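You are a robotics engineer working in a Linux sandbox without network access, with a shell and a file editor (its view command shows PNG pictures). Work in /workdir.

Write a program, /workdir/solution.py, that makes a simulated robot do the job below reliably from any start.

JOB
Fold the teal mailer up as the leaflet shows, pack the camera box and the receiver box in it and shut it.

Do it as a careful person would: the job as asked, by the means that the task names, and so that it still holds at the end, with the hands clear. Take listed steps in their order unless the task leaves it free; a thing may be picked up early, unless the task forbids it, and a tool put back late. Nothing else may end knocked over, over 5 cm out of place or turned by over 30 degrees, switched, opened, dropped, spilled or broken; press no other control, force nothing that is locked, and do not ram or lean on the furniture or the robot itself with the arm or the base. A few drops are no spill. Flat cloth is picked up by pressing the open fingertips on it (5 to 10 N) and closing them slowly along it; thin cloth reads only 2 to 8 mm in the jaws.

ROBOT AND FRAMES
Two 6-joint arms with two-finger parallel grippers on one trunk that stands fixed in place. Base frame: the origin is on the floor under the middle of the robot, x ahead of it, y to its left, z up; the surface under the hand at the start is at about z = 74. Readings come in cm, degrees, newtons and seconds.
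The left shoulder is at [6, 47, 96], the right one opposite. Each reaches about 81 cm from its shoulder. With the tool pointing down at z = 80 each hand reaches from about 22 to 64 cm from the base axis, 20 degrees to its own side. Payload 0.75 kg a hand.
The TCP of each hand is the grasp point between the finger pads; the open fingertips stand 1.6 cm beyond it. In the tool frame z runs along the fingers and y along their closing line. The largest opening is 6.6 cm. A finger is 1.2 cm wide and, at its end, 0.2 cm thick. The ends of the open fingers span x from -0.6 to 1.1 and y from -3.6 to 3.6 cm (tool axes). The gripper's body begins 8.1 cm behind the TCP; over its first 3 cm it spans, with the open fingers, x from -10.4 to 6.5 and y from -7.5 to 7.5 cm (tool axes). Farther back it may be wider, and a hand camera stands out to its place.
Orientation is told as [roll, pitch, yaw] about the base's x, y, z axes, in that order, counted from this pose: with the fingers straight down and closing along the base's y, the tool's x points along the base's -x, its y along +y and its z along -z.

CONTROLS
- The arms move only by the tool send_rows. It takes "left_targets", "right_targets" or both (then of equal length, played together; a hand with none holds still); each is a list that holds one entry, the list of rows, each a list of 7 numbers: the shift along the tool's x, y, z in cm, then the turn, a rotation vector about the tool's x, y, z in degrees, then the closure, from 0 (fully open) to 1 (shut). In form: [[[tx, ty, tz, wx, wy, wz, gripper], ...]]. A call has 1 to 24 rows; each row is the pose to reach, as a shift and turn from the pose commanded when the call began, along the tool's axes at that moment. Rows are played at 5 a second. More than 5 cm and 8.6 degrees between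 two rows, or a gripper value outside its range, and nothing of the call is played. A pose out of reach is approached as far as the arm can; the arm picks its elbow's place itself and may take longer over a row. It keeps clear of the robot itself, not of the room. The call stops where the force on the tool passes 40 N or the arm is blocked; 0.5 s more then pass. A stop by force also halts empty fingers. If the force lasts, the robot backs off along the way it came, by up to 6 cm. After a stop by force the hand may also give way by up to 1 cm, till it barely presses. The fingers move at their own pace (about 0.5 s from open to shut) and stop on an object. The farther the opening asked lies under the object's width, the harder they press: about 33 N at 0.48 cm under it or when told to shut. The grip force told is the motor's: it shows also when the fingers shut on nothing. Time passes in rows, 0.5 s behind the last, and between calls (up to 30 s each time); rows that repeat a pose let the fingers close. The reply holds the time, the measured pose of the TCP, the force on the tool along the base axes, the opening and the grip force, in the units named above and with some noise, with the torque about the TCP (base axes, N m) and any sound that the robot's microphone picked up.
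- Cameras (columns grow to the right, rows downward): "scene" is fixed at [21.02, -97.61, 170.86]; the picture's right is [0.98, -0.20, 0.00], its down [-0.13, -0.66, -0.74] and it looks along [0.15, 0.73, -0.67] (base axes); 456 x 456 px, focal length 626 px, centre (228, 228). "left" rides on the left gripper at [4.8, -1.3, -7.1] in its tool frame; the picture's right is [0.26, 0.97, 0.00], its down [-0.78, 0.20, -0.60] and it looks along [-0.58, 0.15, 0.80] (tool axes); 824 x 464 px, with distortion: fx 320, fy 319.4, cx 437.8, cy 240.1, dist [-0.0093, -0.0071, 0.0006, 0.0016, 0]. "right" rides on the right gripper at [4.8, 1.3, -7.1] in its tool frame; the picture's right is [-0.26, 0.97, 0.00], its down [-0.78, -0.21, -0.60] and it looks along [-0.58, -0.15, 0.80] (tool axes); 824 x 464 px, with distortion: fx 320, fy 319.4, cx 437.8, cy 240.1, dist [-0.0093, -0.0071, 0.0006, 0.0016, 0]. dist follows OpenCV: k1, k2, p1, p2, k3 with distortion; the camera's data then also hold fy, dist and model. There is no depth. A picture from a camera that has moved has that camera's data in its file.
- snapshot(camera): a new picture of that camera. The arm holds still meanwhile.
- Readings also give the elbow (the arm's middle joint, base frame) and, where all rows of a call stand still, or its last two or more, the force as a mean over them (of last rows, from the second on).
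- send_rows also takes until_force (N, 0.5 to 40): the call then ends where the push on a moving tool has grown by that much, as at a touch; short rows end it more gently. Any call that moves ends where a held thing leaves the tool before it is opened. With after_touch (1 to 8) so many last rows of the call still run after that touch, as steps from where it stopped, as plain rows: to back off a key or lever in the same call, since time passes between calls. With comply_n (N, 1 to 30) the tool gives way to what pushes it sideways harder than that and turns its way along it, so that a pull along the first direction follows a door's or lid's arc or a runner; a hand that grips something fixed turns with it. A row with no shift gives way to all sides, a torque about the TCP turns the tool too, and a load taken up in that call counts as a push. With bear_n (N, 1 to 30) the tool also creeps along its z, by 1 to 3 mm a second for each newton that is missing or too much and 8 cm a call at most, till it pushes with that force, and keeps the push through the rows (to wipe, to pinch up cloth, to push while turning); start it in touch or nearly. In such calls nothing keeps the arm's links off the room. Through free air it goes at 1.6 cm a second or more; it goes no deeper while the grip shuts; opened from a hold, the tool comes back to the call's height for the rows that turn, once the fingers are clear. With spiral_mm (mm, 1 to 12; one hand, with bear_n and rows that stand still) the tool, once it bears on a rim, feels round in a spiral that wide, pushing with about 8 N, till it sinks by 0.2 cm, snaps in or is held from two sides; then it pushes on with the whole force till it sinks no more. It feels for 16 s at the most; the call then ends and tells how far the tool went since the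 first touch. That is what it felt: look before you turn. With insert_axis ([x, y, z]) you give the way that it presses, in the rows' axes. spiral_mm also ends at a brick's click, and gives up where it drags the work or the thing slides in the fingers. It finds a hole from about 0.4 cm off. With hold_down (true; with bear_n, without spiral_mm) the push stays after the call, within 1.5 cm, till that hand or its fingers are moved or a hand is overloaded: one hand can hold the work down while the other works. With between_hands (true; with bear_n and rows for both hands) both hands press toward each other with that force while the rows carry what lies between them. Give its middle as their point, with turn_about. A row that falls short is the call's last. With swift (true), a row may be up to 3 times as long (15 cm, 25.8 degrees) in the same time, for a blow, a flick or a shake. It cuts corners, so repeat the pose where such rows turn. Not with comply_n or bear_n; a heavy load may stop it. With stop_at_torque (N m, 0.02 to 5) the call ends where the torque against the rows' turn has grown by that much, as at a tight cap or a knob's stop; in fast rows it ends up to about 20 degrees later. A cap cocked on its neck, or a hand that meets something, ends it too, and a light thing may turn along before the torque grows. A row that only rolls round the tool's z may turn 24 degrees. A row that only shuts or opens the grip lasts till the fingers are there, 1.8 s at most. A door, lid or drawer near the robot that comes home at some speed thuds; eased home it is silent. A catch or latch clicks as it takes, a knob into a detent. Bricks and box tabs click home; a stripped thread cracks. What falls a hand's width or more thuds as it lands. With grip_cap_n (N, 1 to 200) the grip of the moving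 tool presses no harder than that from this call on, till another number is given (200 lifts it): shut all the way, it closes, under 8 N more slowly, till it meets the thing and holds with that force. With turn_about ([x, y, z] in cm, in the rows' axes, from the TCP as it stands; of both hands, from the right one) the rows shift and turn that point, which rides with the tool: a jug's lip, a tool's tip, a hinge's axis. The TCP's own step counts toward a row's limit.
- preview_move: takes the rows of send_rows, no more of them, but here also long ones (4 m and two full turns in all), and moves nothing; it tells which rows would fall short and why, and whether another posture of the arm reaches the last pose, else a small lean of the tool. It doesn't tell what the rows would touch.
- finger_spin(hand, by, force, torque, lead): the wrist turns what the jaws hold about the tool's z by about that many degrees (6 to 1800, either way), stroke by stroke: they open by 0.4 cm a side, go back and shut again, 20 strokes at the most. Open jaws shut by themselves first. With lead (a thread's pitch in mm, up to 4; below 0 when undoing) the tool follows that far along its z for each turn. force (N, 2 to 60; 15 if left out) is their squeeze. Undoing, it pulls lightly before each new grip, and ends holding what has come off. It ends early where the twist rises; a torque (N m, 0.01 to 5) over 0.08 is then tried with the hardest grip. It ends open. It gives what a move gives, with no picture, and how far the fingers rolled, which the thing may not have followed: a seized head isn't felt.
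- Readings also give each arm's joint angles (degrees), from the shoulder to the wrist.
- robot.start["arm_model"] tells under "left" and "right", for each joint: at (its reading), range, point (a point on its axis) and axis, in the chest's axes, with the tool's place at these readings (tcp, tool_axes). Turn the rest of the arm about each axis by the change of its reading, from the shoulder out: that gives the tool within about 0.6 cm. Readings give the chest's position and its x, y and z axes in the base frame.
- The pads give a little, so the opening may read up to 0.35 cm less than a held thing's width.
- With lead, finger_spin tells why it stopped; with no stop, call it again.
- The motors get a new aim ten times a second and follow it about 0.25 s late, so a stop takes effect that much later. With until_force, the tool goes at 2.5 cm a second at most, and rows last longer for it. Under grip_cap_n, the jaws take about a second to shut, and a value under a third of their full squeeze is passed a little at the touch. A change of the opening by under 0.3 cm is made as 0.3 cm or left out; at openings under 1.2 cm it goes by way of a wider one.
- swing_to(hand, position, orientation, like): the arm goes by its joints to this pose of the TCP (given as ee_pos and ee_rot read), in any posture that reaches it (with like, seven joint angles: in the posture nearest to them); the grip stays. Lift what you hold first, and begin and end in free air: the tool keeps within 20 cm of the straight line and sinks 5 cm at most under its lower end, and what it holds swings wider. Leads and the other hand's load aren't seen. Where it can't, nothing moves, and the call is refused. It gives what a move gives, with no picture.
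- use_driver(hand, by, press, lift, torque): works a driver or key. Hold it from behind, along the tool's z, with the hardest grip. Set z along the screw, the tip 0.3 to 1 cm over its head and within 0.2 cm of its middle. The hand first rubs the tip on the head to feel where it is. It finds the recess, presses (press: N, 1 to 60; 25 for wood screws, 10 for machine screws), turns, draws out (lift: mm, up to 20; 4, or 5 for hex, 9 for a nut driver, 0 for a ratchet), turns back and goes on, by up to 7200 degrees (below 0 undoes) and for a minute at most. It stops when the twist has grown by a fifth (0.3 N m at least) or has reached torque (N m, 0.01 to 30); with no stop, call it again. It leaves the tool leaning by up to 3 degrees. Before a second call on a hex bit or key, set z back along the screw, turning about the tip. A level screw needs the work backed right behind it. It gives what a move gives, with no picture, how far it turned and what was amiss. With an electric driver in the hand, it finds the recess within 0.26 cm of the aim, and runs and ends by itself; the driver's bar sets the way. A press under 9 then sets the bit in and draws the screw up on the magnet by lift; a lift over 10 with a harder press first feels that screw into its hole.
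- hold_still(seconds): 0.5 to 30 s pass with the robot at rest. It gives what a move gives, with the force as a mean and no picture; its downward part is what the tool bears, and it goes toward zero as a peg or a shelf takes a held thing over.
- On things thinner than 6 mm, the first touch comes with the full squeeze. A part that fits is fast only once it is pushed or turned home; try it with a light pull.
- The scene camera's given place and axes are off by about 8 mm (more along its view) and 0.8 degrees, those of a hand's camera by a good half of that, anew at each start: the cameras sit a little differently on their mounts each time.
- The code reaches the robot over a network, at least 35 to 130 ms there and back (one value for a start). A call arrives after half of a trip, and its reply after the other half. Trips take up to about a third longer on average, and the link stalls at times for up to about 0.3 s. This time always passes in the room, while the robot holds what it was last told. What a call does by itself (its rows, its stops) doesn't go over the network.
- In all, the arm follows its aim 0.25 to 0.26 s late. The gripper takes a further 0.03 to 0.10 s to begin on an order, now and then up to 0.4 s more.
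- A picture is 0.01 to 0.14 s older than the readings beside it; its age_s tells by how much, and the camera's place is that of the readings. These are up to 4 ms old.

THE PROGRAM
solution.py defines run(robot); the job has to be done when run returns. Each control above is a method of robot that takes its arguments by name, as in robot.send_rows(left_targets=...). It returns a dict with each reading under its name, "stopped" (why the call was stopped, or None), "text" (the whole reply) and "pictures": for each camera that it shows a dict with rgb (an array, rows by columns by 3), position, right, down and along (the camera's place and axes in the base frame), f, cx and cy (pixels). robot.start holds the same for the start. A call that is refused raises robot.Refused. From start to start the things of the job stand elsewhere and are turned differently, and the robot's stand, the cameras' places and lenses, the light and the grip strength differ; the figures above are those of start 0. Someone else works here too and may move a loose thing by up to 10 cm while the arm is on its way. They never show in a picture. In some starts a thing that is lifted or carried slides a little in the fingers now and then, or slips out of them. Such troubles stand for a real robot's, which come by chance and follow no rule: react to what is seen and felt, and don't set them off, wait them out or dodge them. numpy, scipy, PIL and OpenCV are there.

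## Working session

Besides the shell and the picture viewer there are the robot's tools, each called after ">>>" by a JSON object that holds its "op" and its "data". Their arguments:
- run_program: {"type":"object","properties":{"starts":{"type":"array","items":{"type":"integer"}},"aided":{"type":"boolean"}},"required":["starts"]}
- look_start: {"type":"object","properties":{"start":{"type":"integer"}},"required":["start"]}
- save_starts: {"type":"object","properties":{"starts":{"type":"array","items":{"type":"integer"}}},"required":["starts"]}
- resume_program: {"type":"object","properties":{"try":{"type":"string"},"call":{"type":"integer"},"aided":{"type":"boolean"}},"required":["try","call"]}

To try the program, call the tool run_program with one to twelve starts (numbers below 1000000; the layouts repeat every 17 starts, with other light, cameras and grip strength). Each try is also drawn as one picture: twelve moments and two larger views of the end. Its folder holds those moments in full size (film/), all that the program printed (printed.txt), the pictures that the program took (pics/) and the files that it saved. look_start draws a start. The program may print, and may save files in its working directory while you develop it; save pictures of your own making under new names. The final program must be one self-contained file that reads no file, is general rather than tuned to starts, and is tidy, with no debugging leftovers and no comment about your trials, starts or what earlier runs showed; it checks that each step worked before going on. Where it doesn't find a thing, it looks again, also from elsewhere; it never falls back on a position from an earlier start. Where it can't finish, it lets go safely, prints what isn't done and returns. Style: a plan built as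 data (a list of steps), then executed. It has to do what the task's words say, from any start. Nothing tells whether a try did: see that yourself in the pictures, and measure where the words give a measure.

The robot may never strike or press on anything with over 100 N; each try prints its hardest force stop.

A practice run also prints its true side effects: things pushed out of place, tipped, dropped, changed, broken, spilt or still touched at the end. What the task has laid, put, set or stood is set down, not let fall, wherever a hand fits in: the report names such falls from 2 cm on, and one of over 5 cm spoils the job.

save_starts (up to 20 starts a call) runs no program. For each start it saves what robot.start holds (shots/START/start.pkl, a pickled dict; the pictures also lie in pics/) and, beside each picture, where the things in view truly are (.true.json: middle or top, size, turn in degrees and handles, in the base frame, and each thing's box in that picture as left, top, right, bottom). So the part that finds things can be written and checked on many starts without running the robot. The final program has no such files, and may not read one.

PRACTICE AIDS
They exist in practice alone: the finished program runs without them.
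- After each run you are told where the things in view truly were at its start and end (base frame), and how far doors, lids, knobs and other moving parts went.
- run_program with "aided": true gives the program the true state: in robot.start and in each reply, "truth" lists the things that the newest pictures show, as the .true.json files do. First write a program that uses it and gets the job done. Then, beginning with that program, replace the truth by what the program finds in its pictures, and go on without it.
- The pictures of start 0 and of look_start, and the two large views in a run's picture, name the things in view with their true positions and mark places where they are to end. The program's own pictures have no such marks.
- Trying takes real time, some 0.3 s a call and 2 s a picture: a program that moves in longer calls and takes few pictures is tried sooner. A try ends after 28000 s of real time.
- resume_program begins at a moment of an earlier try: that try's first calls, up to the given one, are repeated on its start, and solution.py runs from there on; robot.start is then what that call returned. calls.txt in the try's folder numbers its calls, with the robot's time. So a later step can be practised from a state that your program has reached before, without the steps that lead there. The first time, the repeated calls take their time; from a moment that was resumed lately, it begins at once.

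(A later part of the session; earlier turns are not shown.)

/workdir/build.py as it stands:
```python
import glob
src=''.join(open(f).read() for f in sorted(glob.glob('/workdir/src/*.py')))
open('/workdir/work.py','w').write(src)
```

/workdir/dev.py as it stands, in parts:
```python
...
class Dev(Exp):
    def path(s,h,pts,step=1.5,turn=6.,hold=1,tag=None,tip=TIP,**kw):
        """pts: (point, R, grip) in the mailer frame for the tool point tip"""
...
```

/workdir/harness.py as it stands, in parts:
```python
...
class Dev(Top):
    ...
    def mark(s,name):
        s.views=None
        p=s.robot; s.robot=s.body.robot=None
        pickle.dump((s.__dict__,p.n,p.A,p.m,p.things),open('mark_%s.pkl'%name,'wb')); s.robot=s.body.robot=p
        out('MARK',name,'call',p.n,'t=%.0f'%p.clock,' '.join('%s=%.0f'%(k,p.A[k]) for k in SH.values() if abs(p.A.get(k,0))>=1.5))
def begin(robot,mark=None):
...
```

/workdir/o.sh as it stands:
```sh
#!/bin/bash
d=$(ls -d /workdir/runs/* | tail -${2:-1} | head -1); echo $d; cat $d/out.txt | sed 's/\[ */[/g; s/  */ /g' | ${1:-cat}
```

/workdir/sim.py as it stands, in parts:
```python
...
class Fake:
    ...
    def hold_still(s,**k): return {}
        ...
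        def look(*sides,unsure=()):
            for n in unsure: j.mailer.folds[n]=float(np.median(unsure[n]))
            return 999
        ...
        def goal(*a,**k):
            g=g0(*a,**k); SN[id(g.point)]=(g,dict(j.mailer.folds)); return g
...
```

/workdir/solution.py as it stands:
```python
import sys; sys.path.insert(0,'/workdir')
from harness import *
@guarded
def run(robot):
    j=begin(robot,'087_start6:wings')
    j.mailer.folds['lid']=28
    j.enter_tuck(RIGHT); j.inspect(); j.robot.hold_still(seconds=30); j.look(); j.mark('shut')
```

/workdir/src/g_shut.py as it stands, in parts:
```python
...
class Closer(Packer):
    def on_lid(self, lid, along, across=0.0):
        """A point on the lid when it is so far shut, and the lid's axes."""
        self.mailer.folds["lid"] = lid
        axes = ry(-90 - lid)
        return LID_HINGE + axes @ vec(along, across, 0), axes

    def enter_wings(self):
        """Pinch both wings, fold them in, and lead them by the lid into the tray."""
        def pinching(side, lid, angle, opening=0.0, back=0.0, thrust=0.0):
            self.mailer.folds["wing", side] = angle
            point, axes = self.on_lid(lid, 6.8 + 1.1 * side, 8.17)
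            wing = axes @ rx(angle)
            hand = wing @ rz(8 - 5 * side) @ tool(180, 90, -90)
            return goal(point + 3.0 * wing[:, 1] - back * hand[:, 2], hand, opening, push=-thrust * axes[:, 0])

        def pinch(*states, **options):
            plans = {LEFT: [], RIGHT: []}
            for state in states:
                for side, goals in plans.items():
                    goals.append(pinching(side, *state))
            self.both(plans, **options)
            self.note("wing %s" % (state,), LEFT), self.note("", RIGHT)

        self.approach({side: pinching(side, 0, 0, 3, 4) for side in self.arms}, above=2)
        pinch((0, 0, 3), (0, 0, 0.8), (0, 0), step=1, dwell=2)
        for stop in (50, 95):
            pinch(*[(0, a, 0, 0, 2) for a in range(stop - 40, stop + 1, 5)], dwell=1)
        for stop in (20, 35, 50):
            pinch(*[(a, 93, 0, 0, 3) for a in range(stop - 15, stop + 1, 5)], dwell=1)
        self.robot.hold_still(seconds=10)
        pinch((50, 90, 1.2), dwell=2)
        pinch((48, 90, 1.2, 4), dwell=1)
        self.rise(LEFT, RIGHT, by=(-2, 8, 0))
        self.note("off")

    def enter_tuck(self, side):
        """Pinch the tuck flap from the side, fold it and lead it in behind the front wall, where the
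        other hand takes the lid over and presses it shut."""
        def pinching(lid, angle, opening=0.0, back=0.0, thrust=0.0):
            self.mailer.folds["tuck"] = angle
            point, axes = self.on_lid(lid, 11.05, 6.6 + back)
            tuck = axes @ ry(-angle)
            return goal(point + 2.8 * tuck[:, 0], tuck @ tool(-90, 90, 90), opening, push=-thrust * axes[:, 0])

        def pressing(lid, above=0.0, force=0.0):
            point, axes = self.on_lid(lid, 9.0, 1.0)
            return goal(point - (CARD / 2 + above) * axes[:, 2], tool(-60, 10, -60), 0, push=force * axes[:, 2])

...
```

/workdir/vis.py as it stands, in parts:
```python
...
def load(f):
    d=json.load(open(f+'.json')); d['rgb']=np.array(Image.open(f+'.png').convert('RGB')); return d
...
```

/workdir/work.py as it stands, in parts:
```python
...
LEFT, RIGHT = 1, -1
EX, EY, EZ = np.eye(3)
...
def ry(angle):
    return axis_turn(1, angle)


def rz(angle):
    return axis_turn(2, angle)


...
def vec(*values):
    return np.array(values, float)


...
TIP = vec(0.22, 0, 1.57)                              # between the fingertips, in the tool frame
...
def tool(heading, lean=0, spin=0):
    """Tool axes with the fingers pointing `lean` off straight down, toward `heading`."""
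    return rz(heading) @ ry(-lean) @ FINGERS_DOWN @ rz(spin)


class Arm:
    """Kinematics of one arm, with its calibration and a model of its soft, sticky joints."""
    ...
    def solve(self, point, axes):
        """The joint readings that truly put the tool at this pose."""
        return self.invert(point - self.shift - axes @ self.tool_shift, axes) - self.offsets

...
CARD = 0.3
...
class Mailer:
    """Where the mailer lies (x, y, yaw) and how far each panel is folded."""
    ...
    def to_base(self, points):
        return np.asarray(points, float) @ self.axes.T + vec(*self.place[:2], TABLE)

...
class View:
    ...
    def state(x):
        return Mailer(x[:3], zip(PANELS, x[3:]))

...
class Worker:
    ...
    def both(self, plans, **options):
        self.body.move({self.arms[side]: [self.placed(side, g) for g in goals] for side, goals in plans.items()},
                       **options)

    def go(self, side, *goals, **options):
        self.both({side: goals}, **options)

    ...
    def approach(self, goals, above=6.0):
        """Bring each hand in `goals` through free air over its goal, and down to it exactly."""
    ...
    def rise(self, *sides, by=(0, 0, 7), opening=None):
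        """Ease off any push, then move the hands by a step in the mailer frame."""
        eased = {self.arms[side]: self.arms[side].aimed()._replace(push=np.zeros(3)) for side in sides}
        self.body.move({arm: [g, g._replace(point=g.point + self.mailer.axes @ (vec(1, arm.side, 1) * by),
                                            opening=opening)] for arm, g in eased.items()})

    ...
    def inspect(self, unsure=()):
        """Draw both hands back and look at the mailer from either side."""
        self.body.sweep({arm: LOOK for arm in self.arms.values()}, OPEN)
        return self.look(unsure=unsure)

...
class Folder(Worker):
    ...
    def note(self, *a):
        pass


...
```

```bash
cd /workdir && ./o.sh
```

```text
/workdir/runs/088_start6
412 shut r tip[-0.9 6.6 18.6] e[-0. -0. -0.1] F[-4 2 3] w0.17/28 Rw=81 B=91 Lid=26
413 tuck (45, 50) r tip[-4.8 6.8 14. ] e[0.2 0.2 0. ] F[0 0 4] w0.17/28 Rt=95 Ri=85 Lt=95 Rw=88 Li=85 Lw=88 Lid=44 T=48 M=(37.0,1.2,74.2,9.0,0)
414 tuck (54, 108) r tip[-4.1 6.8 10. ] e[0. 0.2 -0.3] F[-4 1 4] w0.17/28 Rw=80 Lw=81 Lid=24 T=53 M=(49.5,3.1,83.0,9.0,81)
415 tuck (62, 108) r tip[-4.4 6.7 8.6] e[0.2 0.1 -0.2] F[-3 2 4] w0.17/28 F=90 T=54 M=(49.2,3.1,83.7,9.0,88)
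416 tuck (67, 104) r tip[-4.7 6.7 7.8] e[0.2 0.1 -0.2] F[-2 0 3] w0.17/28 M=(48.9,3.0,83.2,9.0,89)
422 on l tip[-2.6 1.3 9.8] e[0. 0.3 -0.3] F[1 4 5] w0.00/22 Rt=94 Lt=94 B=90 Lw=80 T=55 M=(48.6,3.5,81.5,11.0,89)
423 open r tip[-5. 6.6 7.7] e[0. 0. -0.3] F[-3 2 3] w1.23/1 Rw=79 Lid=23 T=32 M=(49.0,3.0,79.7,8.0,83)
424 out r tip[-5.2 13.6 7.7] e[-0.2 0. -0.3] F[2 -1 -8] w1.19/0 Rw=52 Lw=53 Lid=22 M=(48.1,-0.3,79.8,15.0,90)
425 press l tip[-3.9 1.3 8.2] e[-0.9 0.3 -0.7] F[-2 2 3] w0.00/22 Lw=52 Lid=23 M=(47.6,-0.4,80.2,15.0,94)
426 press l tip[-4. 1.2 7.2] e[-0.7 0.2 -0.5] F[-1 0 7] w0.00/22 Rw=51 Lw=51 T=23 M=(47.7,-0.7,80.9,14.0,102)
427 press l tip[-4. 1.3 6.1] e[-0.6 0.3 -0.5] F[-1 -1 8] w0.00/22 B=91 Lid=22 T=3 M=(48.2,-0.4,81.3,15.0,106)
428 press l tip[-4.2 1.8 4.8] e[-0.9 0.8 -1.8] F[-2 0 4] w0.00/21 Rw=50 Lw=50 T=-11 M=(48.5,0.0,81.6,15.0,110)
430 off Lw=49 T=-3 M=(49.1,0.3,81.4,16.0,108)
434 look [37.8 -1.8 -3.7] d [-11.3 -2.1 -19.7] n 18 F=91/90 B=87/91 Lid=90/22 T=104/-3 LFe=93/90 LBe=89/90 Lw=90/49 Lo=90/90 Lt=90/94 Li=90/85 RFe=91/90 RBe=83/90 Rw=90/50 Ro=90/90 Rt=90/94 Ri=90/85 0.4s
438 look [37.9 -1.4 -18.8] d [-11.2 -1.7 -34.8] n 60 F=98/90 B=87/91 Lid=95/22 T=104/-3 LFe=93/90 LBe=89/90 Lw=90/49 Lo=90/90 Lt=90/94 Li=90/85 RFe=92/90 RBe=85/90 Rw=91/50 Ro=103/90 Rt=90/94 Ri=90/85 0.3s
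MARK shut call 438 t=0 Lo=90 Lt=94 Li=85 Ro=90 Rt=94 Ri=85 LFe=90 RFe=90 LBe=90 RBe=90 F=90 B=91 Lid=22 T=-3 Lw=49 Rw=50
```

```bash
cd /workdir && python3 - <<'E'
s=open('src/g_shut.py').read()
i=s.index("        def pressing(lid, above")
s=s[:i]+'''        def pressing(lid, above=0.0, force=0.0, along=4.5):
            point, axes = self.on_lid(lid, along, 1.5)
            hand = tool(-90, 18, -90)
            return goal(point - (CARD / 2 + above) * axes[:, 2], hand, 0, TIP + 0.45 * EX * (lid < 86), force * axes[:, 2])

        lid = self.mailer.folds["lid"]
        self.approach({side: pinching(lid, 0, 5, 4)}, above=0)
        self.go(side, pinching(lid, 0, 5), pinching(lid, 0, 0.8), pinching(lid, 0), step=1, dwell=2)
        self.note("shut", side)
        self.go(side, *[pinching(a, 0, thrust=1) for a in np.linspace(lid, 48, 6)], dwell=1)
        self.note("down", side)
        self.approach({-side: pressing(48, 1.5)})
        self.both({-side: [pressing(48), pressing(48, force=8)], side: [pinching(48, 0), pinching(48, 0, thrust=2)]}, step=0.5, dwell=1)
        self.note("on", -side)
        for first, last in (((48, 0), (50, 55)), ((50, 55), (54, 110)), ((54, 110), (62, 110)), ((62, 110), (67, 104))):
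            states = np.linspace(first, last, 13 if last[1] > first[1] else 5)
            self.both({side: [pinching(*state, thrust=2) for state in states],
                       -side: [pressing(state[0], force=8) for state in states]}, dwell=1)
            self.note("tuck %s" % (last,), side), self.note("", -side)
        self.go(side, pinching(67, 104, 1.2), dwell=2)
        self.note("open", side)
        self.go(side, pinching(67, 104, 1.2, 7))
        self.note("out", side)
        for lid, force in ((75, 9), (83, 10), (90, 12), (90, 18)):
            self.go(-side, pressing(lid, force=force), step=0.2, dwell=1)
            self.note("press", -side)
        self.mark("pressed")
        self.robot.hold_still(seconds=30)
        self.rise(-side)
        self.note("off")
'''
open('src/g_shut.py','w').write(s)
E
python3 build.py; python3 sim.py
```

```text
enter_tuck:1080 run:7 {r table: 1.4}
enter_tuck:1083 run:7 {r table: 1.4}
enter_tuck:1085 run:7 {r table: 1.4}
calls 19 rows 197
```

>>> {"op": "resume_program", "data": {"try": "087_start6", "call": 407, "aided": true}}

```text
start 6: the program ran to its end; ended at 951 s after 30 calls; force stops 0; side effects: none; picture: runs/089_start6/film.png
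truly, at the start (base frame, cm): teal mailer middle [33.6, 1.6, 74.1], turned -104.0 degrees; camera box middle [30.4, 32.8, 75.0], turned 107.0 degrees; teal mailer inside top [34.0, 1.5, 74.3], turned -104.0 degrees; receiver box middle [32.2, -37.0, 74.9], turned 0.0 degrees; teal mailer right wall top middle [29.7, -13.9, 74.1], turned to 0.0 degrees (shut 90.0, open 0.0); teal mailer right outer wall middle [30.5, -10.5, 74.1], turned to -0.0 degrees (shut 90.0, open 0.0); teal mailer right inner wall middle [28.8, -17.2, 74.1], turned to 0.0 degrees (shut 90.0, open 0.0); teal mailer right back ear middle [39.2, -11.7, 74.1], turned to 0.0 degrees (shut 90.0, open 0.0); teal mailer right front ear middle [22.4, -7.4, 74.1], turned to -0.0 degrees (shut 90.0, open 0.0); teal mailer left outer wall middle [36.7, 13.7, 74.1], turned to -0.0 degrees (shut 90.0, open 0.0); teal mailer left front ear middle [28.0, 14.9, 74.1], turned to -0.0 degrees (shut 90.0, open 0.0); teal mailer left wall top middle [37.5, 17.1, 74.1], turned to 0.0 degrees (shut 90.0, open 0.0); teal mailer right lid wing middle [48.0, -12.9, 74.1], turned to 0.0 degrees (shut 90.0, open 0.0); teal mailer back wall middle [42.1, -0.6, 74.1], turned to -0.0 degrees (shut 90.0, open 0.0); teal mailer left inner wall middle [38.4, 20.4, 74.1], turned to 0.0 degrees (shut 90.0, open 0.0); teal mailer front wall middle [25.1, 3.8, 74.1], turned to 0.0 degrees (shut 90.0, open 0.0)
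truly, at the end (base frame, cm): teal mailer middle [35.7, 1.2, 74.1], turned -70.0 degrees; receiver box middle [37.3, -1.8, 75.2], turned -159.0 degrees; teal mailer left wall top middle [32.6, 9.7, 80.4], turned to 93.8 degrees (shut 90.0, open 0.0); teal mailer left lid wing middle [32.4, 8.8, 80.2], turned to 88.5 degrees (shut 90.0, open 0.0); teal mailer right wall top middle [38.8, -7.2, 80.4], turned to 94.6 degrees (shut 90.0, open 0.0); teal mailer tuck flap middle [28.8, -1.3, 83.2], turned to 42.5 degrees (shut 90.0, open 0.0); teal mailer right lid wing middle [38.1, -6.7, 80.2], turned to 88.1 degrees (shut 90.0, open 0.0); teal mailer left outer wall middle [32.5, 10.0, 77.3], turned to 89.6 degrees (shut 90.0, open 0.0); teal mailer lid middle [36.0, 1.4, 82.3], turned to 68.6 degrees (shut 90.0, open 0.0); teal mailer right outer wall middle [38.9, -7.6, 77.3], turned to 89.6 degrees (shut 90.0, open 0.0); teal mailer front wall middle [30.4, -0.7, 77.3], turned to 91.1 degrees (shut 90.0, open 0.0); teal mailer back wall middle [40.9, 3.1, 77.3], turned to 91.2 degrees (shut 90.0, open 0.0)
truly, parts that move: teal mailer right wall top turns from 90 (shut) to 0 (open) degrees: 0 at the start, 0 to 95 on the way, 94.6 at the end; teal mailer right outer wall turns from 90 (shut) to 0 (open) degrees: -0 at the start, -0 to 89.7 on the way, 89.6 at the end; teal mailer right inner wall turns from 90 (shut) to 0 (open) degrees: 0 at the start, 0 to 85.7 on the way, 85.4 at the end; teal mailer right back ear turns from 90 (shut) to 0 (open) degrees: 0 at the start, 0 to 0 on the way, 0 at the end; teal mailer right front ear turns from 90 (shut) to 0 (open) degrees: -0 at the start, -0 to -0 on the way, -0 at the end; teal mailer left outer wall turns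 from 90 (shut) to 0 (open) degrees: -0 at the start, -0 to 89.6 on the way, 89.6 at the end; teal mailer left front ear turns from 90 (shut) to 0 (open) degrees: -0 at the start, -0 to -0 on the way, -0 at the end; teal mailer left wall top turns from 90 (shut) to 0 (open) degrees: 0 at the start, 0 to 95.6 on the way, 93.8 at the end
```

```bash
cd /workdir && ./o.sh
```

```text
/workdir/runs/089_start6
413 shut r tip[-0.8 6.6 18.4] e[0.1 0. -0.2] F[-3 2 2] w0.17/28 Rw=81 B=91 Lw=82 Lid=26 M=(36.7,1.4,74.2,9.0,0)
414 down r tip[-3. 7. 17.7] e[1.7 0.4 2. ] F[6 -2 16] w0.21/28 Rt=95 Ri=85 Lt=96 Rw=84 Li=85 Lw=84 Lid=30 T=17 M=(36.8,1.3,74.6,8.0,3)
417 on l tip[2.9 1.6 9.3] e[0. 0.1 -0.3] F[8 0 9] w0.00/22 Lt=95 Rw=88 Lw=88 Lid=46 T=0 M=(36.2,1.5,74.1,10.0,0)
418 tuck (50, 55) r tip[-6.3 6.5 12.2] e[-0.8 -0.1 -0.6] F[-10 7 3] w0.21/28 F=90 Lid=54 T=46 M=(36.3,1.6,74.1,11.0,0)
418 l tip[2.6 1.8 8.8] e[-0.1 0.3 -0.6] F[9 -4 10] w0.00/22 
419 tuck (54, 110) r tip[-4.8 6.5 9.5] e[-0.8 -0.1 -0.7] F[-10 5 1] w0.21/28 Lt=94 Lid=60 T=98 M=(36.5,1.8,74.2,13.0,0)
419 l tip[2.6 2. 8.6] e[0.1 0.5 -0.6] F[7 2 10] w0.00/22 
420 tuck (62, 110) r tip[-4.9 6.6 8.6] e[-0.4 -0. -0.3] F[-6 4 6] w0.32/28 F=91 Lid=64 M=(36.5,1.8,74.1,13.0,0)
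420 l tip[2.5 2. 8.3] e[0.3 0.5 -0.4] F[8 -3 13] w0.00/22 
421 tuck (67, 104) r tip[-5.3 6.6 8. ] e[-0.3 -0. -0. ] F[-3 3 6] w0.28/28 Lid=68 T=95
421 l tip[2.3 1.9 8. ] e[0.3 0.4 -0.3] F[6 -1 12] w0.00/22 
422 open r tip[-5.3 6.6 8. ] e[-0.3 -0. -0. ] F[-2 3 4] w1.19/0 Lid=70 T=81 M=(36.6,1.9,74.1,14.0,0)
423 out r tip[-5.2 13.6 7.8] e[-0.2 -0. -0.2] F[3 -1 -7] w1.15/0 Lw=89 Lid=79 T=54 M=(35.8,1.2,74.1,20.0,0)
424 press l tip[0.8 1.7 6.9] e[-0.9 0.2 -0.9] F[2 -2 14] w0.00/22 Lid=86 T=48 M=(35.6,1.3,74.1,20.0,0)
425 press l tip[0.9 1.7 6.9] e[-0.8 0.2 -0.3] F[-1 4 23] w0.00/22 T=44
426 press l tip[0.9 1.7 6.8] e[-0.3 0.2 0.2] F[-2 4 29] w0.00/22 Lid=87 T=41 M=(35.7,1.3,74.1,20.0,0)
427 press l tip[0.9 1.7 6.8] e[-0.3 0.2 0.2] F[1 1 36] w0.00/22 T=39
MARK pressed call 427 t=879 Lo=90 Lt=94 Li=85 Ro=90 Rt=95 Ri=85 LFe=90 RFe=90 LBe=90 RBe=90 F=91 B=91 Lid=87 T=39 Lw=89 Rw=88
429 off Li=86 Lw=88 Lid=69 T=42 M=(35.7,1.2,74.1,20.0,0)
433 look [35.2 1.1 19.6] d [-0.5 -0.1 -0.4] n 268 F=87/91 B=90/91 Lid=101/69 T=104/42 LFe=93/90 LBe=84/90 Lw=90/88 Lo=91/90 Lt=90/94 Li=90/86 RFe=91/90 RBe=84/90 Rw=90/88 Ro=91/90 Rt=90/95 Ri=90/85 0.3s
437 look [35.2 1.1 19.7] d [-0.5 -0.1 -0.3] n 266 F=86/91 B=90/91 Lid=112/69 T=104/42 LFe=94/90 LBe=83/90 Lw=90/88 Lo=91/90 Lt=90/94 Li=90/86 RFe=91/90 RBe=85/90 Rw=90/88 Ro=91/90 Rt=89/95 Ri=90/85 0.2s
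MARK shut call 437 t=0 Lo=90 Lt=94 Li=86 Ro=90 Rt=95 Ri=85 LFe=90 RFe=90 LBe=90 RBe=90 F=91 B=91 Lid=69 T=42 Lw=88 Rw=88
```

```bash
cd /workdir && python3 - <<'E'
s=open('src/g_shut.py').read()
s=s.replace("6.8 + 1.1 * side","7.15 + 1.05 * side").replace("rz(8 - 5 * side)","rz(10 - 2 * side)").replace("point + 3.0 * wing","point + 2.5 * wing")
s=s.replace("for stop in (50, 95):\n            pinch(*[(0, a, 0, 0, 2) for a in range(stop - 40","for stop in (48, 93):\n            pinch(*[(0, a, 0, 0, 2) for a in range(stop - 40")
s=s.replace("for stop in (20, 35, 50):","for stop in (18, 38, 58):").replace("pinch((50, 90, 1.2), dwell=2)\n        pinch((48, 90, 1.2, 4), dwell=1)","pinch(*[(a, 91, 0, 0, 2) for a in range(55, 39, -5)], dwell=1)\n        pinch((40, 90, 1.2), dwell=2)\n        pinch((38, 90, 1.2, 4.5), dwell=1)")
i=s.index("    def enter_tuck")
s=s[:i]+'''    def on_tuck(self, lid, angle, reach, across):
        """A point on the tuck flap, and the flap's axes."""
        self.mailer.folds["tuck"] = angle
        point, axes = self.on_lid(lid, 11.05, across)
        tuck = axes @ ry(-angle)
        return point + reach * tuck[:, 0], tuck

    def bearing_on(self, lid, force=0.0, above=0.0, along=3.0, across=1.5):
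        point, axes = self.on_lid(lid, along, across)
        return goal(point - (CARD / 2 + above) * axes[:, 2], tool(-90, 18, -90), 0, TIP + 0.45 * EX * (lid < 86), force * axes[:, 2])

    def crease_tuck(self, side):
        """Pinch the tuck flap from the side and crease it, while the other hand bears on the lid."""
        def pinching(lid, angle, opening=0.0, back=0.0, thrust=0.0):
            point, tuck = self.on_tuck(lid, angle, 2.8, 6.5 + back)
            return goal(point, tuck @ tool(-90, 90, 90), opening, push=ry(-90 - lid) @ vec(-thrust, 0, -thrust))

        lid = self.mailer.folds["lid"]
        self.approach({side: pinching(lid, 0, 5, 4)}, above=0)
        self.go(side, pinching(lid, 0, 5), pinching(lid, 0, 0.8), pinching(lid, 0), step=1, dwell=2)
        self.note("shut", side)
        self.go(side, *[pinching(a, 0) for a in np.linspace(lid, 44, 4)], dwell=1)
        self.note("down", side)
        self.approach({-side: self.bearing_on(44, above=1.5)})
        self.both({-side: [self.bearing_on(44), self.bearing_on(44, 9)], side: [pinching(44, 0), pinching(44, 0, thrust=1)]}, step=0.5, dwell=1)
        self.note("on", -side)
        for first in (0, 52):
            self.go(side, *[pinching(44, a, thrust=3) for a in np.linspace(first, first + 52, 11)], dwell=1)
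            self.note("tuck", side), self.note("", -side)
        self.robot.hold_still(seconds=10)
        self.both({side: [pinching(44, a, thrust=1) for a in range(100, 59, -5)], -side: [self.bearing_on(44, 5)]}, dwell=1)
        self.note("back", side)
        self.go(side, pinching(44, 60, 1.5), pinching(44, 60, 1.5, 5))
        self.note("out", side)

    def enter_tuck(self, side):
        """Push the tuck flap under by its face, and let it down behind the front wall."""
        def pushing(lid, angle, force=0.0, back=0.0):
            point, tuck = self.on_tuck(lid, angle, 3.2, 1.5)
            return goal(point - (0.35 + back) * tuck[:, 2], tool(-40, 50, -60), 0, push=force * (tuck[:, 2] - 0.2 * tuck[:, 0]))

        self.rise(side, by=(-3, 3, 8))
        self.approach({side: pushing(44, 55, back=2)}, above=3)
        for lid, angle, force, bear in ((44, 60, 1, 5), (45, 75, 3, 6), (47, 90, 5, 8), (49, 105, 7, 9), (52, 117, 8, 10),
                                        (57, 117, 8, 10), (62, 115, 7, 10), (67, 110, 6, 12)):
            self.both({side: [pushing(lid, angle, force)], -side: [self.bearing_on(lid, bear)]}, step=0.3, dwell=1)
            self.note("push %d %d" % (lid, angle), side), self.note("", -side)
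        self.both({side: [pushing(67, 100, back=2)], -side: [self.bearing_on(70, 12)]}, step=0.4, dwell=1)
        self.note("off", side)
        for lid, force in ((80, 14), (90, 16), (90, 22)):
            self.go(-side, self.bearing_on(lid, force), step=0.2, dwell=1)
            self.note("press", -side)
        self.mark("pressed")
        self.robot.hold_still(seconds=30)
        self.rise(-side)
        self.note("off")

    def shift_tray(self, place):
        """Take the tray by a side wall and draw it to a new place."""
        def gripping(height, opening):
            return goal((-2, 9, height), tool(0, 8, 180), opening)

        side = LEFT if self.mailer.place[1] > 0 else RIGHT
        self.approach({side: gripping(8, 3.5)})
        self.go(side, gripping(5, 3.5), gripping(5, 0.7), step=1, dwell=3)
        self.note("grip", side)
        self.mailer.place = vec(*place)
        self.go(side, gripping(5, 0.7), step=1, swing=3, dwell=1)
        self.go(side, gripping(5, 3), gripping(11, 3), step=1.5)
        self.note("shifted", side)
'''
open('src/g_shut.py','w').write(s)
E
python3 build.py; cat > solution.py <<'E'
import sys; sys.path.insert(0,'/workdir')
from harness import *
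@guarded
def run(robot):
    j=begin(robot,'086_start6:packed')
    j.shift_tray((40,0,0)); j.inspect(); j.mark('shifted')
    j.enter_wings(); j.mailer.folds['lid']=35; j.inspect(); j.mailer.folds['lid']=35; j.mark('wings')
    j.crease_tuck(RIGHT); j.mark('creased')
    j.enter_tuck(RIGHT); j.inspect(); j.robot.hold_still(seconds=30); j.look(); j.mark('shut')
E
python3 sim.py
```

```text
pinch:1040 enter_wings:1044 run:7 {r finger-Rw: 0.3}
pinch:1040 enter_wings:1046 run:7 {r finger-Rw: 0.4, hands rail/rail: 1.3}
pinch:1040 enter_wings:1048 run:7 {r finger-Rw: 0.4, hands rail/rail: 1.3}
pinch:1040 enter_wings:1050 run:7 {r finger-Rw: 0.4, hands rail/rail: 1.6}
pinch:1040 enter_wings:1051 run:7 {hands rail/rail: 1.7}
pinch:1040 enter_wings:1052 run:7 {hands rail/rail: 1.7}
rise:686 enter_wings:1053 run:7 {hands rail/rail: 1.9}
crease_tuck:1080 run:8 {l cam-T: 0.8}
enter_tuck:1101 run:9 {r lim5: -5.3, r jump: 358.8}
calls 47 rows 507
```

```bash
cd /workdir && sed -n 1101p work.py; sed -i 's/tool(-90, 18, -90), 0, TIP + 0.45/tool(-108, 20, -108), 0, TIP + 0.45/' src/g_shut.py; cat > t19.py <<'E'
from harness import *
st=pickle.load(open('shots/6/start.pkl','rb')); a=Arm(1,st)
m=Mailer((40,0,0))
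for h,l,sp in ((-40,50,-60),(-40,50,0),(-40,50,60),(-40,50,120),(-40,50,180),(-20,50,180),(-20,50,90),(-20,50,0)):
    R=tool(h,l,sp); o=[]
    for p in ((-6,1.5,20),(-4.5,1.5,7.5)):
        o.append(np.round(a.solve(m.to_base(p)-R@TIP,R)).astype(int).tolist())
    print(h,l,sp,o,R[:,0].round(2))
E
python3 t19.py
```

```text
            self.both({side: [pushing(lid, angle, force)], -side: [self.bearing_on(lid, bear)]}, step=0.3, dwell=1)
-40 50 -60 [[66, 13, 109, -62, 22, 137], [64, 30, 112, -116, 20, -166]] [-0.8  -0.46 -0.38]
-40 50 0 [[66, 13, 108, -61, 23, 77], [64, 30, 112, -115, 20, 133]] [-0.49  0.41 -0.77]
-40 50 60 [[66, 13, 108, -62, 23, 18], [64, 30, 111, -115, 20, 73]] [ 0.31  0.87 -0.38]
-40 50 120 [[67, 13, 109, -63, 23, -41], [65, 30, 112, -116, 21, 14]] [0.8  0.46 0.38]
-40 50 180 [[66, 13, 109, -63, 22, -101], [64, 30, 112, -117, 21, -45]] [ 0.49 -0.41  0.77]
-20 50 180 [[73, 19, 100, -61, 44, -87], [71, 34, 103, -83, 37, -61]] [ 0.6  -0.22  0.77]
-20 50 90 [[73, 19, 99, -61, 44, 2], [71, 35, 102, -82, 37, 28]] [ 0.34  0.94 -0.  ]
-20 50 0 [[72, 19, 99, -61, 44, 92], [71, 34, 103, -82, 37, 118]] [-0.6   0.22 -0.77]
```

```bash
cd /workdir && sed -i 's/tool(-40, 50, -60), 0, push=force/tool(-22, 52, 0), 0, push=force/' src/g_shut.py; python3 build.py; python3 sim.py | grep -v wings
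```

```text
crease_tuck:1079 run:8 {l far: 58.4}
enter_tuck:1098 run:9 {r plate: 0.5}
calls 47 rows 473
```

>>> {"op": "resume_program", "data": {"try": "086_start6", "call": 388, "aided": true}}

```text
start 6: the program ran to its end; ended at 1011 s after 77 calls; force stops 0; side effects: none; picture: runs/090_start6/film.png
truly, at the start (base frame, cm): teal mailer middle [33.6, 1.6, 74.1], turned -104.0 degrees; camera box middle [30.4, 32.8, 75.0], turned 107.0 degrees; teal mailer inside top [34.0, 1.5, 74.3], turned -104.0 degrees; receiver box middle [32.2, -37.0, 74.9], turned 0.0 degrees; teal mailer right wall top middle [29.7, -13.9, 74.1], turned to 0.0 degrees (shut 90.0, open 0.0); teal mailer right outer wall middle [30.5, -10.5, 74.1], turned to -0.0 degrees (shut 90.0, open 0.0); teal mailer right inner wall middle [28.8, -17.2, 74.1], turned to 0.0 degrees (shut 90.0, open 0.0); teal mailer right back ear middle [39.2, -11.7, 74.1], turned to 0.0 degrees (shut 90.0, open 0.0); teal mailer right front ear middle [22.4, -7.4, 74.1], turned to -0.0 degrees (shut 90.0, open 0.0); teal mailer left outer wall middle [36.7, 13.7, 74.1], turned to -0.0 degrees (shut 90.0, open 0.0); teal mailer left front ear middle [28.0, 14.9, 74.1], turned to -0.0 degrees (shut 90.0, open 0.0); teal mailer left wall top middle [37.5, 17.1, 74.1], turned to 0.0 degrees (shut 90.0, open 0.0); teal mailer right lid wing middle [48.0, -12.9, 74.1], turned to 0.0 degrees (shut 90.0, open 0.0); teal mailer back wall middle [42.1, -0.6, 74.1], turned to -0.0 degrees (shut 90.0, open 0.0); teal mailer left inner wall middle [38.4, 20.4, 74.1], turned to 0.0 degrees (shut 90.0, open 0.0); teal mailer front wall middle [25.1, 3.8, 74.1], turned to 0.0 degrees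 (shut 90.0, open 0.0)
truly, at the end (base frame, cm): teal mailer middle [42.0, 0.5, 74.1], turned -68.0 degrees; receiver box middle [43.6, -2.6, 75.2], turned -158.0 degrees; teal mailer left wall top middle [38.7, 8.9, 80.4], turned to 92.0 degrees (shut 90.0, open 0.0); teal mailer left lid wing middle [38.5, 8.0, 80.1], turned to 88.6 degrees (shut 90.0, open 0.0); teal mailer tuck flap middle [35.2, -2.2, 82.8], turned to 46.6 degrees (shut 90.0, open 0.0); teal mailer left outer wall middle [38.5, 9.2, 77.3], turned to 89.6 degrees (shut 90.0, open 0.0); teal mailer right wall top middle [45.4, -7.8, 80.4], turned to 93.6 degrees (shut 90.0, open 0.0); teal mailer right lid wing middle [44.6, -7.3, 80.1], turned to 88.6 degrees (shut 90.0, open 0.0); teal mailer lid middle [42.3, 0.7, 82.3], turned to 69.3 degrees (shut 90.0, open 0.0); teal mailer right outer wall middle [45.5, -8.1, 77.3], turned to 89.6 degrees (shut 90.0, open 0.0); teal mailer front wall middle [36.8, -1.5, 77.3], turned to 91.1 degrees (shut 90.0, open 0.0); teal mailer back wall middle [47.2, 2.6, 77.3], turned to 91.2 degrees (shut 90.0, open 0.0)
truly, parts that move: teal mailer right wall top turns from 90 (shut) to 0 (open) degrees: 0 at the start, 0 to 93.8 on the way, 93.6 at the end; teal mailer right outer wall turns from 90 (shut) to 0 (open) degrees: -0 at the start, -0 to 89.6 on the way, 89.6 at the end; teal mailer right inner wall turns from 90 (shut) to 0 (open) degrees: 0 at the start, 0 to 85.8 on the way, 85.8 at the end; teal mailer right back ear turns from 90 (shut) to 0 (open) degrees: 0 at the start, 0 to 89.5 on the way, 89.5 at the end; teal mailer right front ear turns from 90 (shut) to 0 (open) degrees: -0 at the start, -0 to -0 on the way, -0 at the end;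 teal mailer left outer wall turns from 90 (shut) to 0 (open) degrees: -0 at the start, -0 to 89.6 on the way, 89.6 at the end; teal mailer left front ear turns from 90 (shut) to 0 (open) degrees: -0 at the start, -0 to -0 on the way, -0 at the end; teal mailer left wall top turns from 90 (shut) to 0 (open) degrees: 0 at the start, 0 to 93.5 on the way, 92 at the end
```

```bash
cd /workdir && ./o.sh
```

```text
/workdir/runs/090_start6
394 grip l tip[-2. 9. 4.9] e[-0. 0. -0.1] F[-1 0 6] w0.91/9 Lt=94 Li=87 M=(36.4,1.3,74.1,9.0,0)
396 shifted l tip[-2.2 9.1 10.7] e[-0.2 0.1 -0.3] F[1 -1 -4] w3.01/0 Lt=92 M=(40.3,0.1,74.1,0.0,0)
400 look [39.8 0. -0.1] d [-0.5 -0.1 -0.1] n 410 F=89/89 B=89/89 LFe=91/90 LBe=90/90 Lo=89/90 Lt=91/92 Li=90/87 RFe=92/90 RBe=85/90 Ro=90/90 Rt=90/94 Ri=90/86 0.3s
MARK shifted call 400 t=0 Lo=90 Lt=92 Li=87 Ro=90 Rt=94 Ri=86 LFe=90 RFe=90 LBe=90 RBe=90 F=89 B=89
406 wing (0, 0) l tip[5.6 10.7 14.5] e[-0.1 -0. -0.1] F[-4 4 2] w0.17/28 Rw=1 Lid=1 M=(40.2,0.0,74.2,1.0,1)
406 r tip[5.6 10.7 12.5] e[-0.1 0. -0.1] F[4 -3 8] w0.17/28 
407 wing (0, 48, 0, 0, 2) l tip[3.6 9.9 14.5] e[-0.2 0. -0.1] F[8 -8 0] w0.17/27 Rw=48 B=90 Lw=46 M=(40.3,0.1,74.2,1.0,0)
407 r tip[3.6 9.9 12.5] e[-0.2 0.1 -0. ] F[1 -1 -2] w0.17/28 
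408 wing (0, 93, 0, 0, 2) l tip[2.9 8.1 14.5] e[-0.2 0. -0.1] F[-7 8 3] w0.17/28 Rw=93 Lw=92
408 r tip[3. 8. 12.5] e[-0.2 0. -0.1] F[-4 7 3] w0.17/28 
409 wing (18, 93, 0, 0, 3) l tip[0.6 8. 13.3] e[-0.2 -0. -0.1] F[2 -6 1] w0.17/28 B=91 Lid=18 M=(40.4,0.1,74.1,1.0,0)
409 r tip[1.1 8.1 11.4] e[-0.3 0. -0.1] F[3 -7 2] w0.17/28 
410 wing (38, 93, 0, 0, 3) l tip[-1.3 8.1 11.2] e[0. 0. -0.1] F[0 -2 4] w0.17/27 Rw=92 Lw=91 Lid=38 M=(40.5,0.2,74.2,1.0,0)
410 r tip[-0.1 8.1 9.6] e[-0. 0.1 -0.1] F[1 -5 3] w0.21/28 
411 wing (58, 93, 0, 0, 3) l tip[-2.5 8. 8.6] e[0.2 -0. -0.1] F[2 -3 3] w0.17/28 Lid=58 M=(40.6,0.2,74.1,1.0,0)
411 r tip[-0.8 8.1 7.4] e[0. 0.1 -0.2] F[-1 1 4] w0.17/27 
413 wing (40, 91, 0, 0, 2) l tip[-1.5 8.2 10.9] e[0. 0.1 -0.2] F[1 -4 0] w0.17/28 Rw=90 Lw=90 Lid=41
413 r tip[-0.3 8.1 9.3] e[-0.1 -0. -0.2] F[1 -2 0] w0.17/28 
414 wing (40, 90, 1.2) l tip[-1.4 8.3 11. ] e[0.2 0.1 -0.1] F[3 -7 -4] w1.19/0 Rw=88 Lw=88 Lid=40
414 r tip[-0. 8.4 9.3] e[0.2 0.2 -0.2] F[2 -6 -5] w1.19/0 
415 wing (38, 90, 1.2, 4.5) l tip[-4.6 8.2 14.4] e[-0. -0. -0.1] F[3 -6 -3] w1.19/0 
415 r tip[-3.5 8.3 12.4] e[-0. 0.2 -0.2] F[3 -6 -4] w1.19/0 
416 off 
420 look [40. 0.2 0.5] d [-0.6 -0. -0.5] n 434 F=89/89 B=90/91 Lid=37/40 LFe=91/90 LBe=89/90 Lw=85/88 Lo=91/90 Lt=91/92 Li=90/87 RFe=93/90 RBe=83/90 Rw=86/88 Ro=90/90 Rt=90/94 Ri=90/86 0.2s
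MARK wings call 420 t=0 Lo=90 Lt=92 Li=87 Ro=90 Rt=94 Ri=86 LFe=90 RFe=90 LBe=90 RBe=90 F=89 B=91 Lid=40 Lw=88 Rw=88
424 shut r tip[-2.3 6.4 17.7] e[-0. -0.1 -0.1] F[-4 3 5] w0.17/28 Rw=86 Lw=87 Lid=34 M=(40.7,0.2,74.1,1.0,0)
425 down r tip[-3.9 6.5 16.5] e[0. 0. 0.1] F[0 0 5] w0.17/28 Rw=88 Lw=88 Lid=42 T=1 M=(40.6,0.1,74.2,1.0,0)
431 on l tip[3.9 1.7 8.8] e[-0.2 0.2 0.1] F[-2 10 2] w0.00/22 F=90 Lid=43 T=0 M=(40.4,0.2,74.1,2.0,0)
432 tuck r tip[-4.9 6.5 14.3] e[-0. -0. 0.2] F[-12 7 7] w0.17/28 Lid=42 T=51 M=(40.5,0.2,74.2,2.0,0)
432 l tip[4. 1.8 8.8] e[-0.2 0.3 0.1] F[2 5 4] w0.00/22 
433 tuck r tip[-3.5 6.7 11.9] e[-0. 0.2 -0.1] F[-9 5 3] w0.24/28 Lid=45 T=97 M=(40.8,0.1,74.1,5.0,0)
433 l tip[4. 1.8 8.8] e[-0.1 0.3 0.1] F[4 5 3] w0.00/22 
435 back r tip[-4.7 6.6 13.6] e[0. 0.1 -0.1] F[2 0 0] w0.17/28 Lid=44 T=60 M=(40.6,0.2,74.2,4.0,0)
436 out r tip[-4.9 11.6 13.5] e[-0.1 0.1 -0.2] F[4 -3 -6] w1.50/0 T=57 M=(40.0,-0.2,74.1,4.0,0)
MARK creased call 436 t=908 Lo=90 Lt=92 Li=87 Ro=90 Rt=94 Ri=86 LFe=90 RFe=90 LBe=90 RBe=90 F=90 B=91 Lid=44 T=57 Lw=88 Rw=88
444 push 44 60 r tip[-5.2 1.8 13.8] e[-0. 0.3 -0.1] F[-1 1 3] w0.00/21 Lid=45 T=65 M=(39.8,-0.3,74.1,4.0,0)
444 l tip[2.9 0.9 8.9] e[-1.2 -0.6 0.2] F[1 -1 0] w0.00/22 
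445 push 45 75 r tip[-5.3 1.8 12.6] e[-0.1 0.3 -0.4] F[-4 1 5] w0.00/22 Lid=50 T=79 M=(39.9,-0.3,74.1,4.0,0)
445 l tip[2.8 0.8 8.8] e[-1.3 -0.7 0.1] F[2 0 0] w0.00/22 
446 push 47 90 r tip[-5.2 1.6 11.4] e[-0.3 0.1 -0.5] F[-7 3 5] w0.00/22 Lid=56 T=88 M=(40.1,-0.1,74.2,5.0,0)
446 l tip[2.8 1. 8.5] e[-1.2 -0.5 -0. ] F[10 -7 5] w0.00/22 
447 push 49 105 r tip[-4.1 1.9 10.8] e[0.3 0.4 -0.2] F[-9 7 6] w0.00/22 Lid=60 T=84 M=(41.3,0.2,74.1,13.0,0)
447 l tip[3.4 1.6 8.5] e[-0.5 0.1 -0. ] F[5 3 2] w0.00/22 
448 push 52 117 r tip[-3.4 2.1 10.2] e[0.6 0.6 0.1] F[-12 8 4] w0.00/22 B=90 Lid=63 T=88 M=(42.0,0.4,74.2,17.0,0)
448 l tip[3.7 1.8 8.4] e[-0.1 0.3 0. ] F[13 -4 6] w0.00/22 
449 push 57 117 r tip[-3.4 2.2 9.5] e[0.9 0.7 0.2] F[-7 1 4] w0.00/22 Lid=68 T=79 M=(42.3,0.6,74.1,19.0,0)
449 l tip[3.6 1.9 8.2] e[-0.1 0.4 0. ] F[11 -4 5] w0.00/22 
450 push 62 115 r tip[-3.5 2.3 8.7] e[1.1 0.8 0.2] F[-6 2 4] w0.00/22 Rw=89 B=91 Lw=89 Lid=74 T=69 M=(42.4,0.7,74.1,20.0,0)
450 l tip[3.3 1.9 7.8] e[-0.2 0.4 -0.1] F[7 -1 5] w0.00/22 
451 push 67 110 r tip[-3.3 2.5 8. ] e[1.7 1. 0.4] F[0 0 3] w0.00/23 Lid=83 T=58 M=(42.0,0.6,74.1,22.0,0)
451 l tip[2.2 1.6 7.2] e[-1.2 0.1 -0.5] F[3 1 4] w0.00/22 
452 off r tip[-7.5 1.7 8.1] e[0. 0.2 -0.1] F[2 -7 -4] w0.00/21 T=57
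453 press l tip[2.2 1.6 6.9] e[-1. 0.1 -0.2] F[0 2 21] w0.00/22 Lid=86 T=47
454 press l tip[2.2 1.6 6.9] e[-0.5 0.1 0.3] F[1 -2 20] w0.00/22 
455 press l tip[2.2 1.6 6.9] e[-0.5 0.1 0.3] F[0 0 27] w0.00/22 F=91 T=44
MARK pressed call 455 t=940 Lo=90 Lt=92 Li=87 Ro=90 Rt=94 Ri=86 LFe=90 RFe=90 LBe=90 RBe=90 F=91 B=91 Lid=86 T=44 Lw=89 Rw=89
457 off Lid=69 T=46
461 look [41.4 0.4 21.4] d [-0.6 -0.1 -0.6] n 320 F=87/91 B=89/91 Lid=101/69 T=100/47 LFe=92/90 LBe=88/90 Lw=85/89 Lo=89/90 Lt=91/92 Li=90/87 RFe=94/90 RBe=84/90 Rw=86/89 Ro=88/90 Rt=89/94 Ri=90/86 0.4s
465 look [41.3 0.4 21.4] d [-0.7 -0.1 -0.6] n 319 F=87/91 B=89/91 Lid=110/69 T=100/47 LFe=93/90 LBe=83/90 Lw=86/89 Lo=89/90 Lt=91/92 Li=90/87 RFe=95/90 RBe=84/90 Rw=86/89 Ro=88/90 Rt=88/94 Ri=90/86 0.3s
MARK shut call 465 t=0 Lo=90 Lt=92 Li=87 Ro=90 Rt=94 Ri=86 LFe=90 RFe=90 LBe=90 RBe=90 F=91 B=91 Lid=69 T=47 Lw=89 Rw=89
```

```bash
cd /workdir && python3 - <<'E'
s=open('src/g_shut.py').read()
i=s.index("    def bearing_on"); k=s.index("    def shift_tray")
s=s[:i]+'''    def hold_ridge(self, side, force=13):
        down = goal((-0.5, 9.0, 6.6), tool(-90, 25, -90), 0)
        self.approach({side: down._replace(point=down.point + (0, 0.4, 1.2))})
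        self.go(side, down, down._replace(push=-force * EZ), step=0.5, dwell=1)
        self.note("ridge", side)

    def crease_tuck(self, side):
        """Pinch the tuck flap from the side and crease it, while the other hand holds the tray."""
        def pinching(angle, opening=0.0, back=0.0, thrust=0.0):
            point, tuck = self.on_tuck(lid, angle, 2.8, 6.5 + back)
            return goal(point, tuck @ tool(-90, 90, 90), opening, push=ry(-90 - lid) @ vec(-thrust, 0, 0))

        lid = self.mailer.folds["lid"]
        self.approach({side: pinching(0, 5, 4)}, above=0)
        self.go(side, pinching(0, 5), pinching(0, 0.8), pinching(0), step=1, dwell=2)
        self.note("shut", side)
        for first in (0, 54):
            self.go(side, *[pinching(a, thrust=3) for a in np.linspace(first, first + 54, 11)], dwell=1)
            self.note("tuck", side), self.note("", -side)
        self.robot.hold_still(seconds=10)
        self.go(side, *[pinching(a) for a in range(100, 59, -5)], dwell=1)
        self.note("back", side)
        self.go(side, pinching(60, 1.5), pinching(60, 1.5, 5))
        self.note("out", side)

    def enter_tuck(self, side):
        """Push the tuck flap under by its face, and let it down behind the front wall."""
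        def pushing(lid, angle, force=0.0, back=0.0):
            point, tuck = self.on_tuck(lid, angle, 3.3, -3.5)
            return goal(point - (0.35 + back) * tuck[:, 2], tool(-30, 50, 0), 0, push=force * (tuck[:, 2] - 0.2 * tuck[:, 0]))

        def pressing(lid, force=0.0, above=0.0):
            point, axes = self.on_lid(lid, 9.6, 0)
            return goal(point - (CARD / 2 + above) * axes[:, 2], tool(-50, 25, 0), 0, push=-force * EZ)

        self.rise(side, by=(-3, 3, 8))
        self.approach({side: pushing(40, 55, back=2)}, above=3)
        for lid, angle, force in ((40, 60, 1), (42, 75, 3), (44, 90, 5), (47, 105, 6), (51, 117, 7),
                                  (56, 117, 7), (62, 115, 7), (68, 110, 6)):
            self.go(side, pushing(lid, angle, force), step=0.3, dwell=1)
            self.note("push %d %d" % (lid, angle), side), self.note("", -side)
        self.go(side, pushing(68, 100, back=1.5), step=0.4, dwell=1)
        self.note("off", side)
        self.rise(side, by=(0, 0, 7))
        self.go(side, pressing(68, above=3), pressing(68))
        for lid, force in ((80, 3), (90, 5), (90, 12)):
            self.go(side, pressing(lid, force), step=0.4, dwell=1)
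            self.note("press", side)
        self.mark("pressed")
        self.robot.hold_still(seconds=30)
        self.rise(side)
        self.note("off")
        self.rise(-side, by=(0, 3, 6))

'''+s[k:]
open('src/g_shut.py','w').write(s)
E
python3 build.py; cat > solution.py <<'E'
import sys; sys.path.insert(0,'/workdir')
from harness import *
@guarded
def run(robot):
    j=begin(robot,'090_start6:wings')
    j.mailer.folds['lid']=40
    j.hold_ridge(LEFT)
    j.crease_tuck(RIGHT); j.mark('creased')
    j.enter_tuck(RIGHT); j.inspect(); j.robot.hold_still(seconds=30); j.look(); j.mark('shut')
E
python3 sim.py
```

```text
hold_ridge:1065 run:7 {l rail-T: 0.9}
hold_ridge:1066 run:7 {l rail-T: 0.0, l finger-Lw: 0.5}
enter_tuck:1099 run:9 {r finger-T: 0.3}
calls 30 rows 292
```

```bash
cd /workdir && sed -i 's/goal((-0.5, 9.0, 6.6), tool(-90, 25, -90), 0)/goal((0.3, 9.0, 6.6), tool(-108, 26, -108), 0)/' src/g_shut.py; python3 build.py; python3 sim.py
```

```text
enter_tuck:1099 run:9 {r finger-T: 0.3}
calls 30 rows 292
```

>>> {"op": "resume_program", "data": {"try": "090_start6", "call": 420, "aided": true}}

```text
start 6: the program ran to its end; ended at 1015 s after 48 calls; force stops 0; side effects: none; picture: runs/091_start6/film.png
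truly, at the start (base frame, cm): teal mailer middle [33.6, 1.6, 74.1], turned -104.0 degrees; camera box middle [30.4, 32.8, 75.0], turned 107.0 degrees; teal mailer inside top [34.0, 1.5, 74.3], turned -104.0 degrees; receiver box middle [32.2, -37.0, 74.9], turned 0.0 degrees; teal mailer right wall top middle [29.7, -13.9, 74.1], turned to 0.0 degrees (shut 90.0, open 0.0); teal mailer right outer wall middle [30.5, -10.5, 74.1], turned to -0.0 degrees (shut 90.0, open 0.0); teal mailer right inner wall middle [28.8, -17.2, 74.1], turned to 0.0 degrees (shut 90.0, open 0.0); teal mailer right back ear middle [39.2, -11.7, 74.1], turned to 0.0 degrees (shut 90.0, open 0.0); teal mailer right front ear middle [22.4, -7.4, 74.1], turned to -0.0 degrees (shut 90.0, open 0.0); teal mailer left outer wall middle [36.7, 13.7, 74.1], turned to -0.0 degrees (shut 90.0, open 0.0); teal mailer left front ear middle [28.0, 14.9, 74.1], turned to -0.0 degrees (shut 90.0, open 0.0); teal mailer left wall top middle [37.5, 17.1, 74.1], turned to 0.0 degrees (shut 90.0, open 0.0); teal mailer right lid wing middle [48.0, -12.9, 74.1], turned to 0.0 degrees (shut 90.0, open 0.0); teal mailer back wall middle [42.1, -0.6, 74.1], turned to -0.0 degrees (shut 90.0, open 0.0); teal mailer left inner wall middle [38.4, 20.4, 74.1], turned to 0.0 degrees (shut 90.0, open 0.0); teal mailer front wall middle [25.1, 3.8, 74.1], turned to 0.0 degrees (shut 90.0, open 0.0)
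truly, at the end (base frame, cm): teal mailer middle [44.5, -3.5, 74.1], turned -66.0 degrees; camera box middle [42.0, 2.0, 75.3], turned 24.0 degrees; teal mailer inside top [44.9, -3.4, 74.3], turned -66.0 degrees; receiver box middle [44.1, -1.9, 75.2], turned -156.0 degrees; teal mailer tuck flap middle [43.5, -4.0, 91.6], turned to 45.9 degrees (shut 90.0, open 0.0); teal mailer left lid wing middle [42.3, 4.9, 84.7], turned to 79.0 degrees (shut 90.0, open 0.0); teal mailer right lid wing middle [49.4, -10.8, 84.7], turned to 78.6 degrees (shut 90.0, open 0.0); teal mailer left wall top middle [40.8, 4.7, 80.4], turned to 91.9 degrees (shut 90.0, open 0.0); teal mailer right wall top middle [48.2, -11.8, 80.4], turned to 93.5 degrees (shut 90.0, open 0.0); teal mailer lid middle [47.8, -2.1, 85.5], turned to 22.5 degrees (shut 90.0, open 0.0); teal mailer right front ear middle [45.4, -13.0, 77.1], turned to 89.5 degrees (shut 90.0, open 0.0); teal mailer front wall middle [39.4, -5.8, 77.3], turned to 90.6 degrees (shut 90.0, open 0.0); teal mailer left outer wall middle [40.7, 5.0, 77.3], turned to 89.6 degrees (shut 90.0, open 0.0); teal mailer left inner wall middle [41.0, 4.4, 77.3], turned to 87.5 degrees (shut 90.0, open 0.0); teal mailer right outer wall middle [48.4, -12.1, 77.3], turned to 89.6 degrees (shut 90.0, open 0.0); teal mailer right inner wall middle [48.1, -11.4, 77.3], turned to 85.8 degrees (shut 90.0, open 0.0)
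truly, parts that move: teal mailer right wall top turns from 90 (shut) to 0 (open) degrees: 0 at the start, 0 to 93.8 on the way, 93.5 at the end; teal mailer right outer wall turns from 90 (shut) to 0 (open) degrees: -0 at the start, -0 to 89.6 on the way, 89.6 at the end; teal mailer right inner wall turns from 90 (shut) to 0 (open) degrees: 0 at the start, 0 to 85.8 on the way, 85.8 at the end; teal mailer right back ear turns from 90 (shut) to 0 (open) degrees: 0 at the start, 0 to 89.5 on the way, 89.5 at the end; teal mailer right front ear turns from 90 (shut) to 0 (open) degrees: -0 at the start, -0 to 89.5 on the way, 89.5 at the end; teal mailer left outer wall turns from 90 (shut) to 0 (open) degrees: -0 at the start, -0 to 90.4 on the way, 89.6 at the end; teal mailer left front ear turns from 90 (shut) to 0 (open) degrees: -0 at the start, -0 to -0 on the way, -0 at the end; teal mailer left wall top turns from 90 (shut) to 0 (open) degrees: 0 at the start, 0 to 93.5 on the way, 91.9 at the end
```

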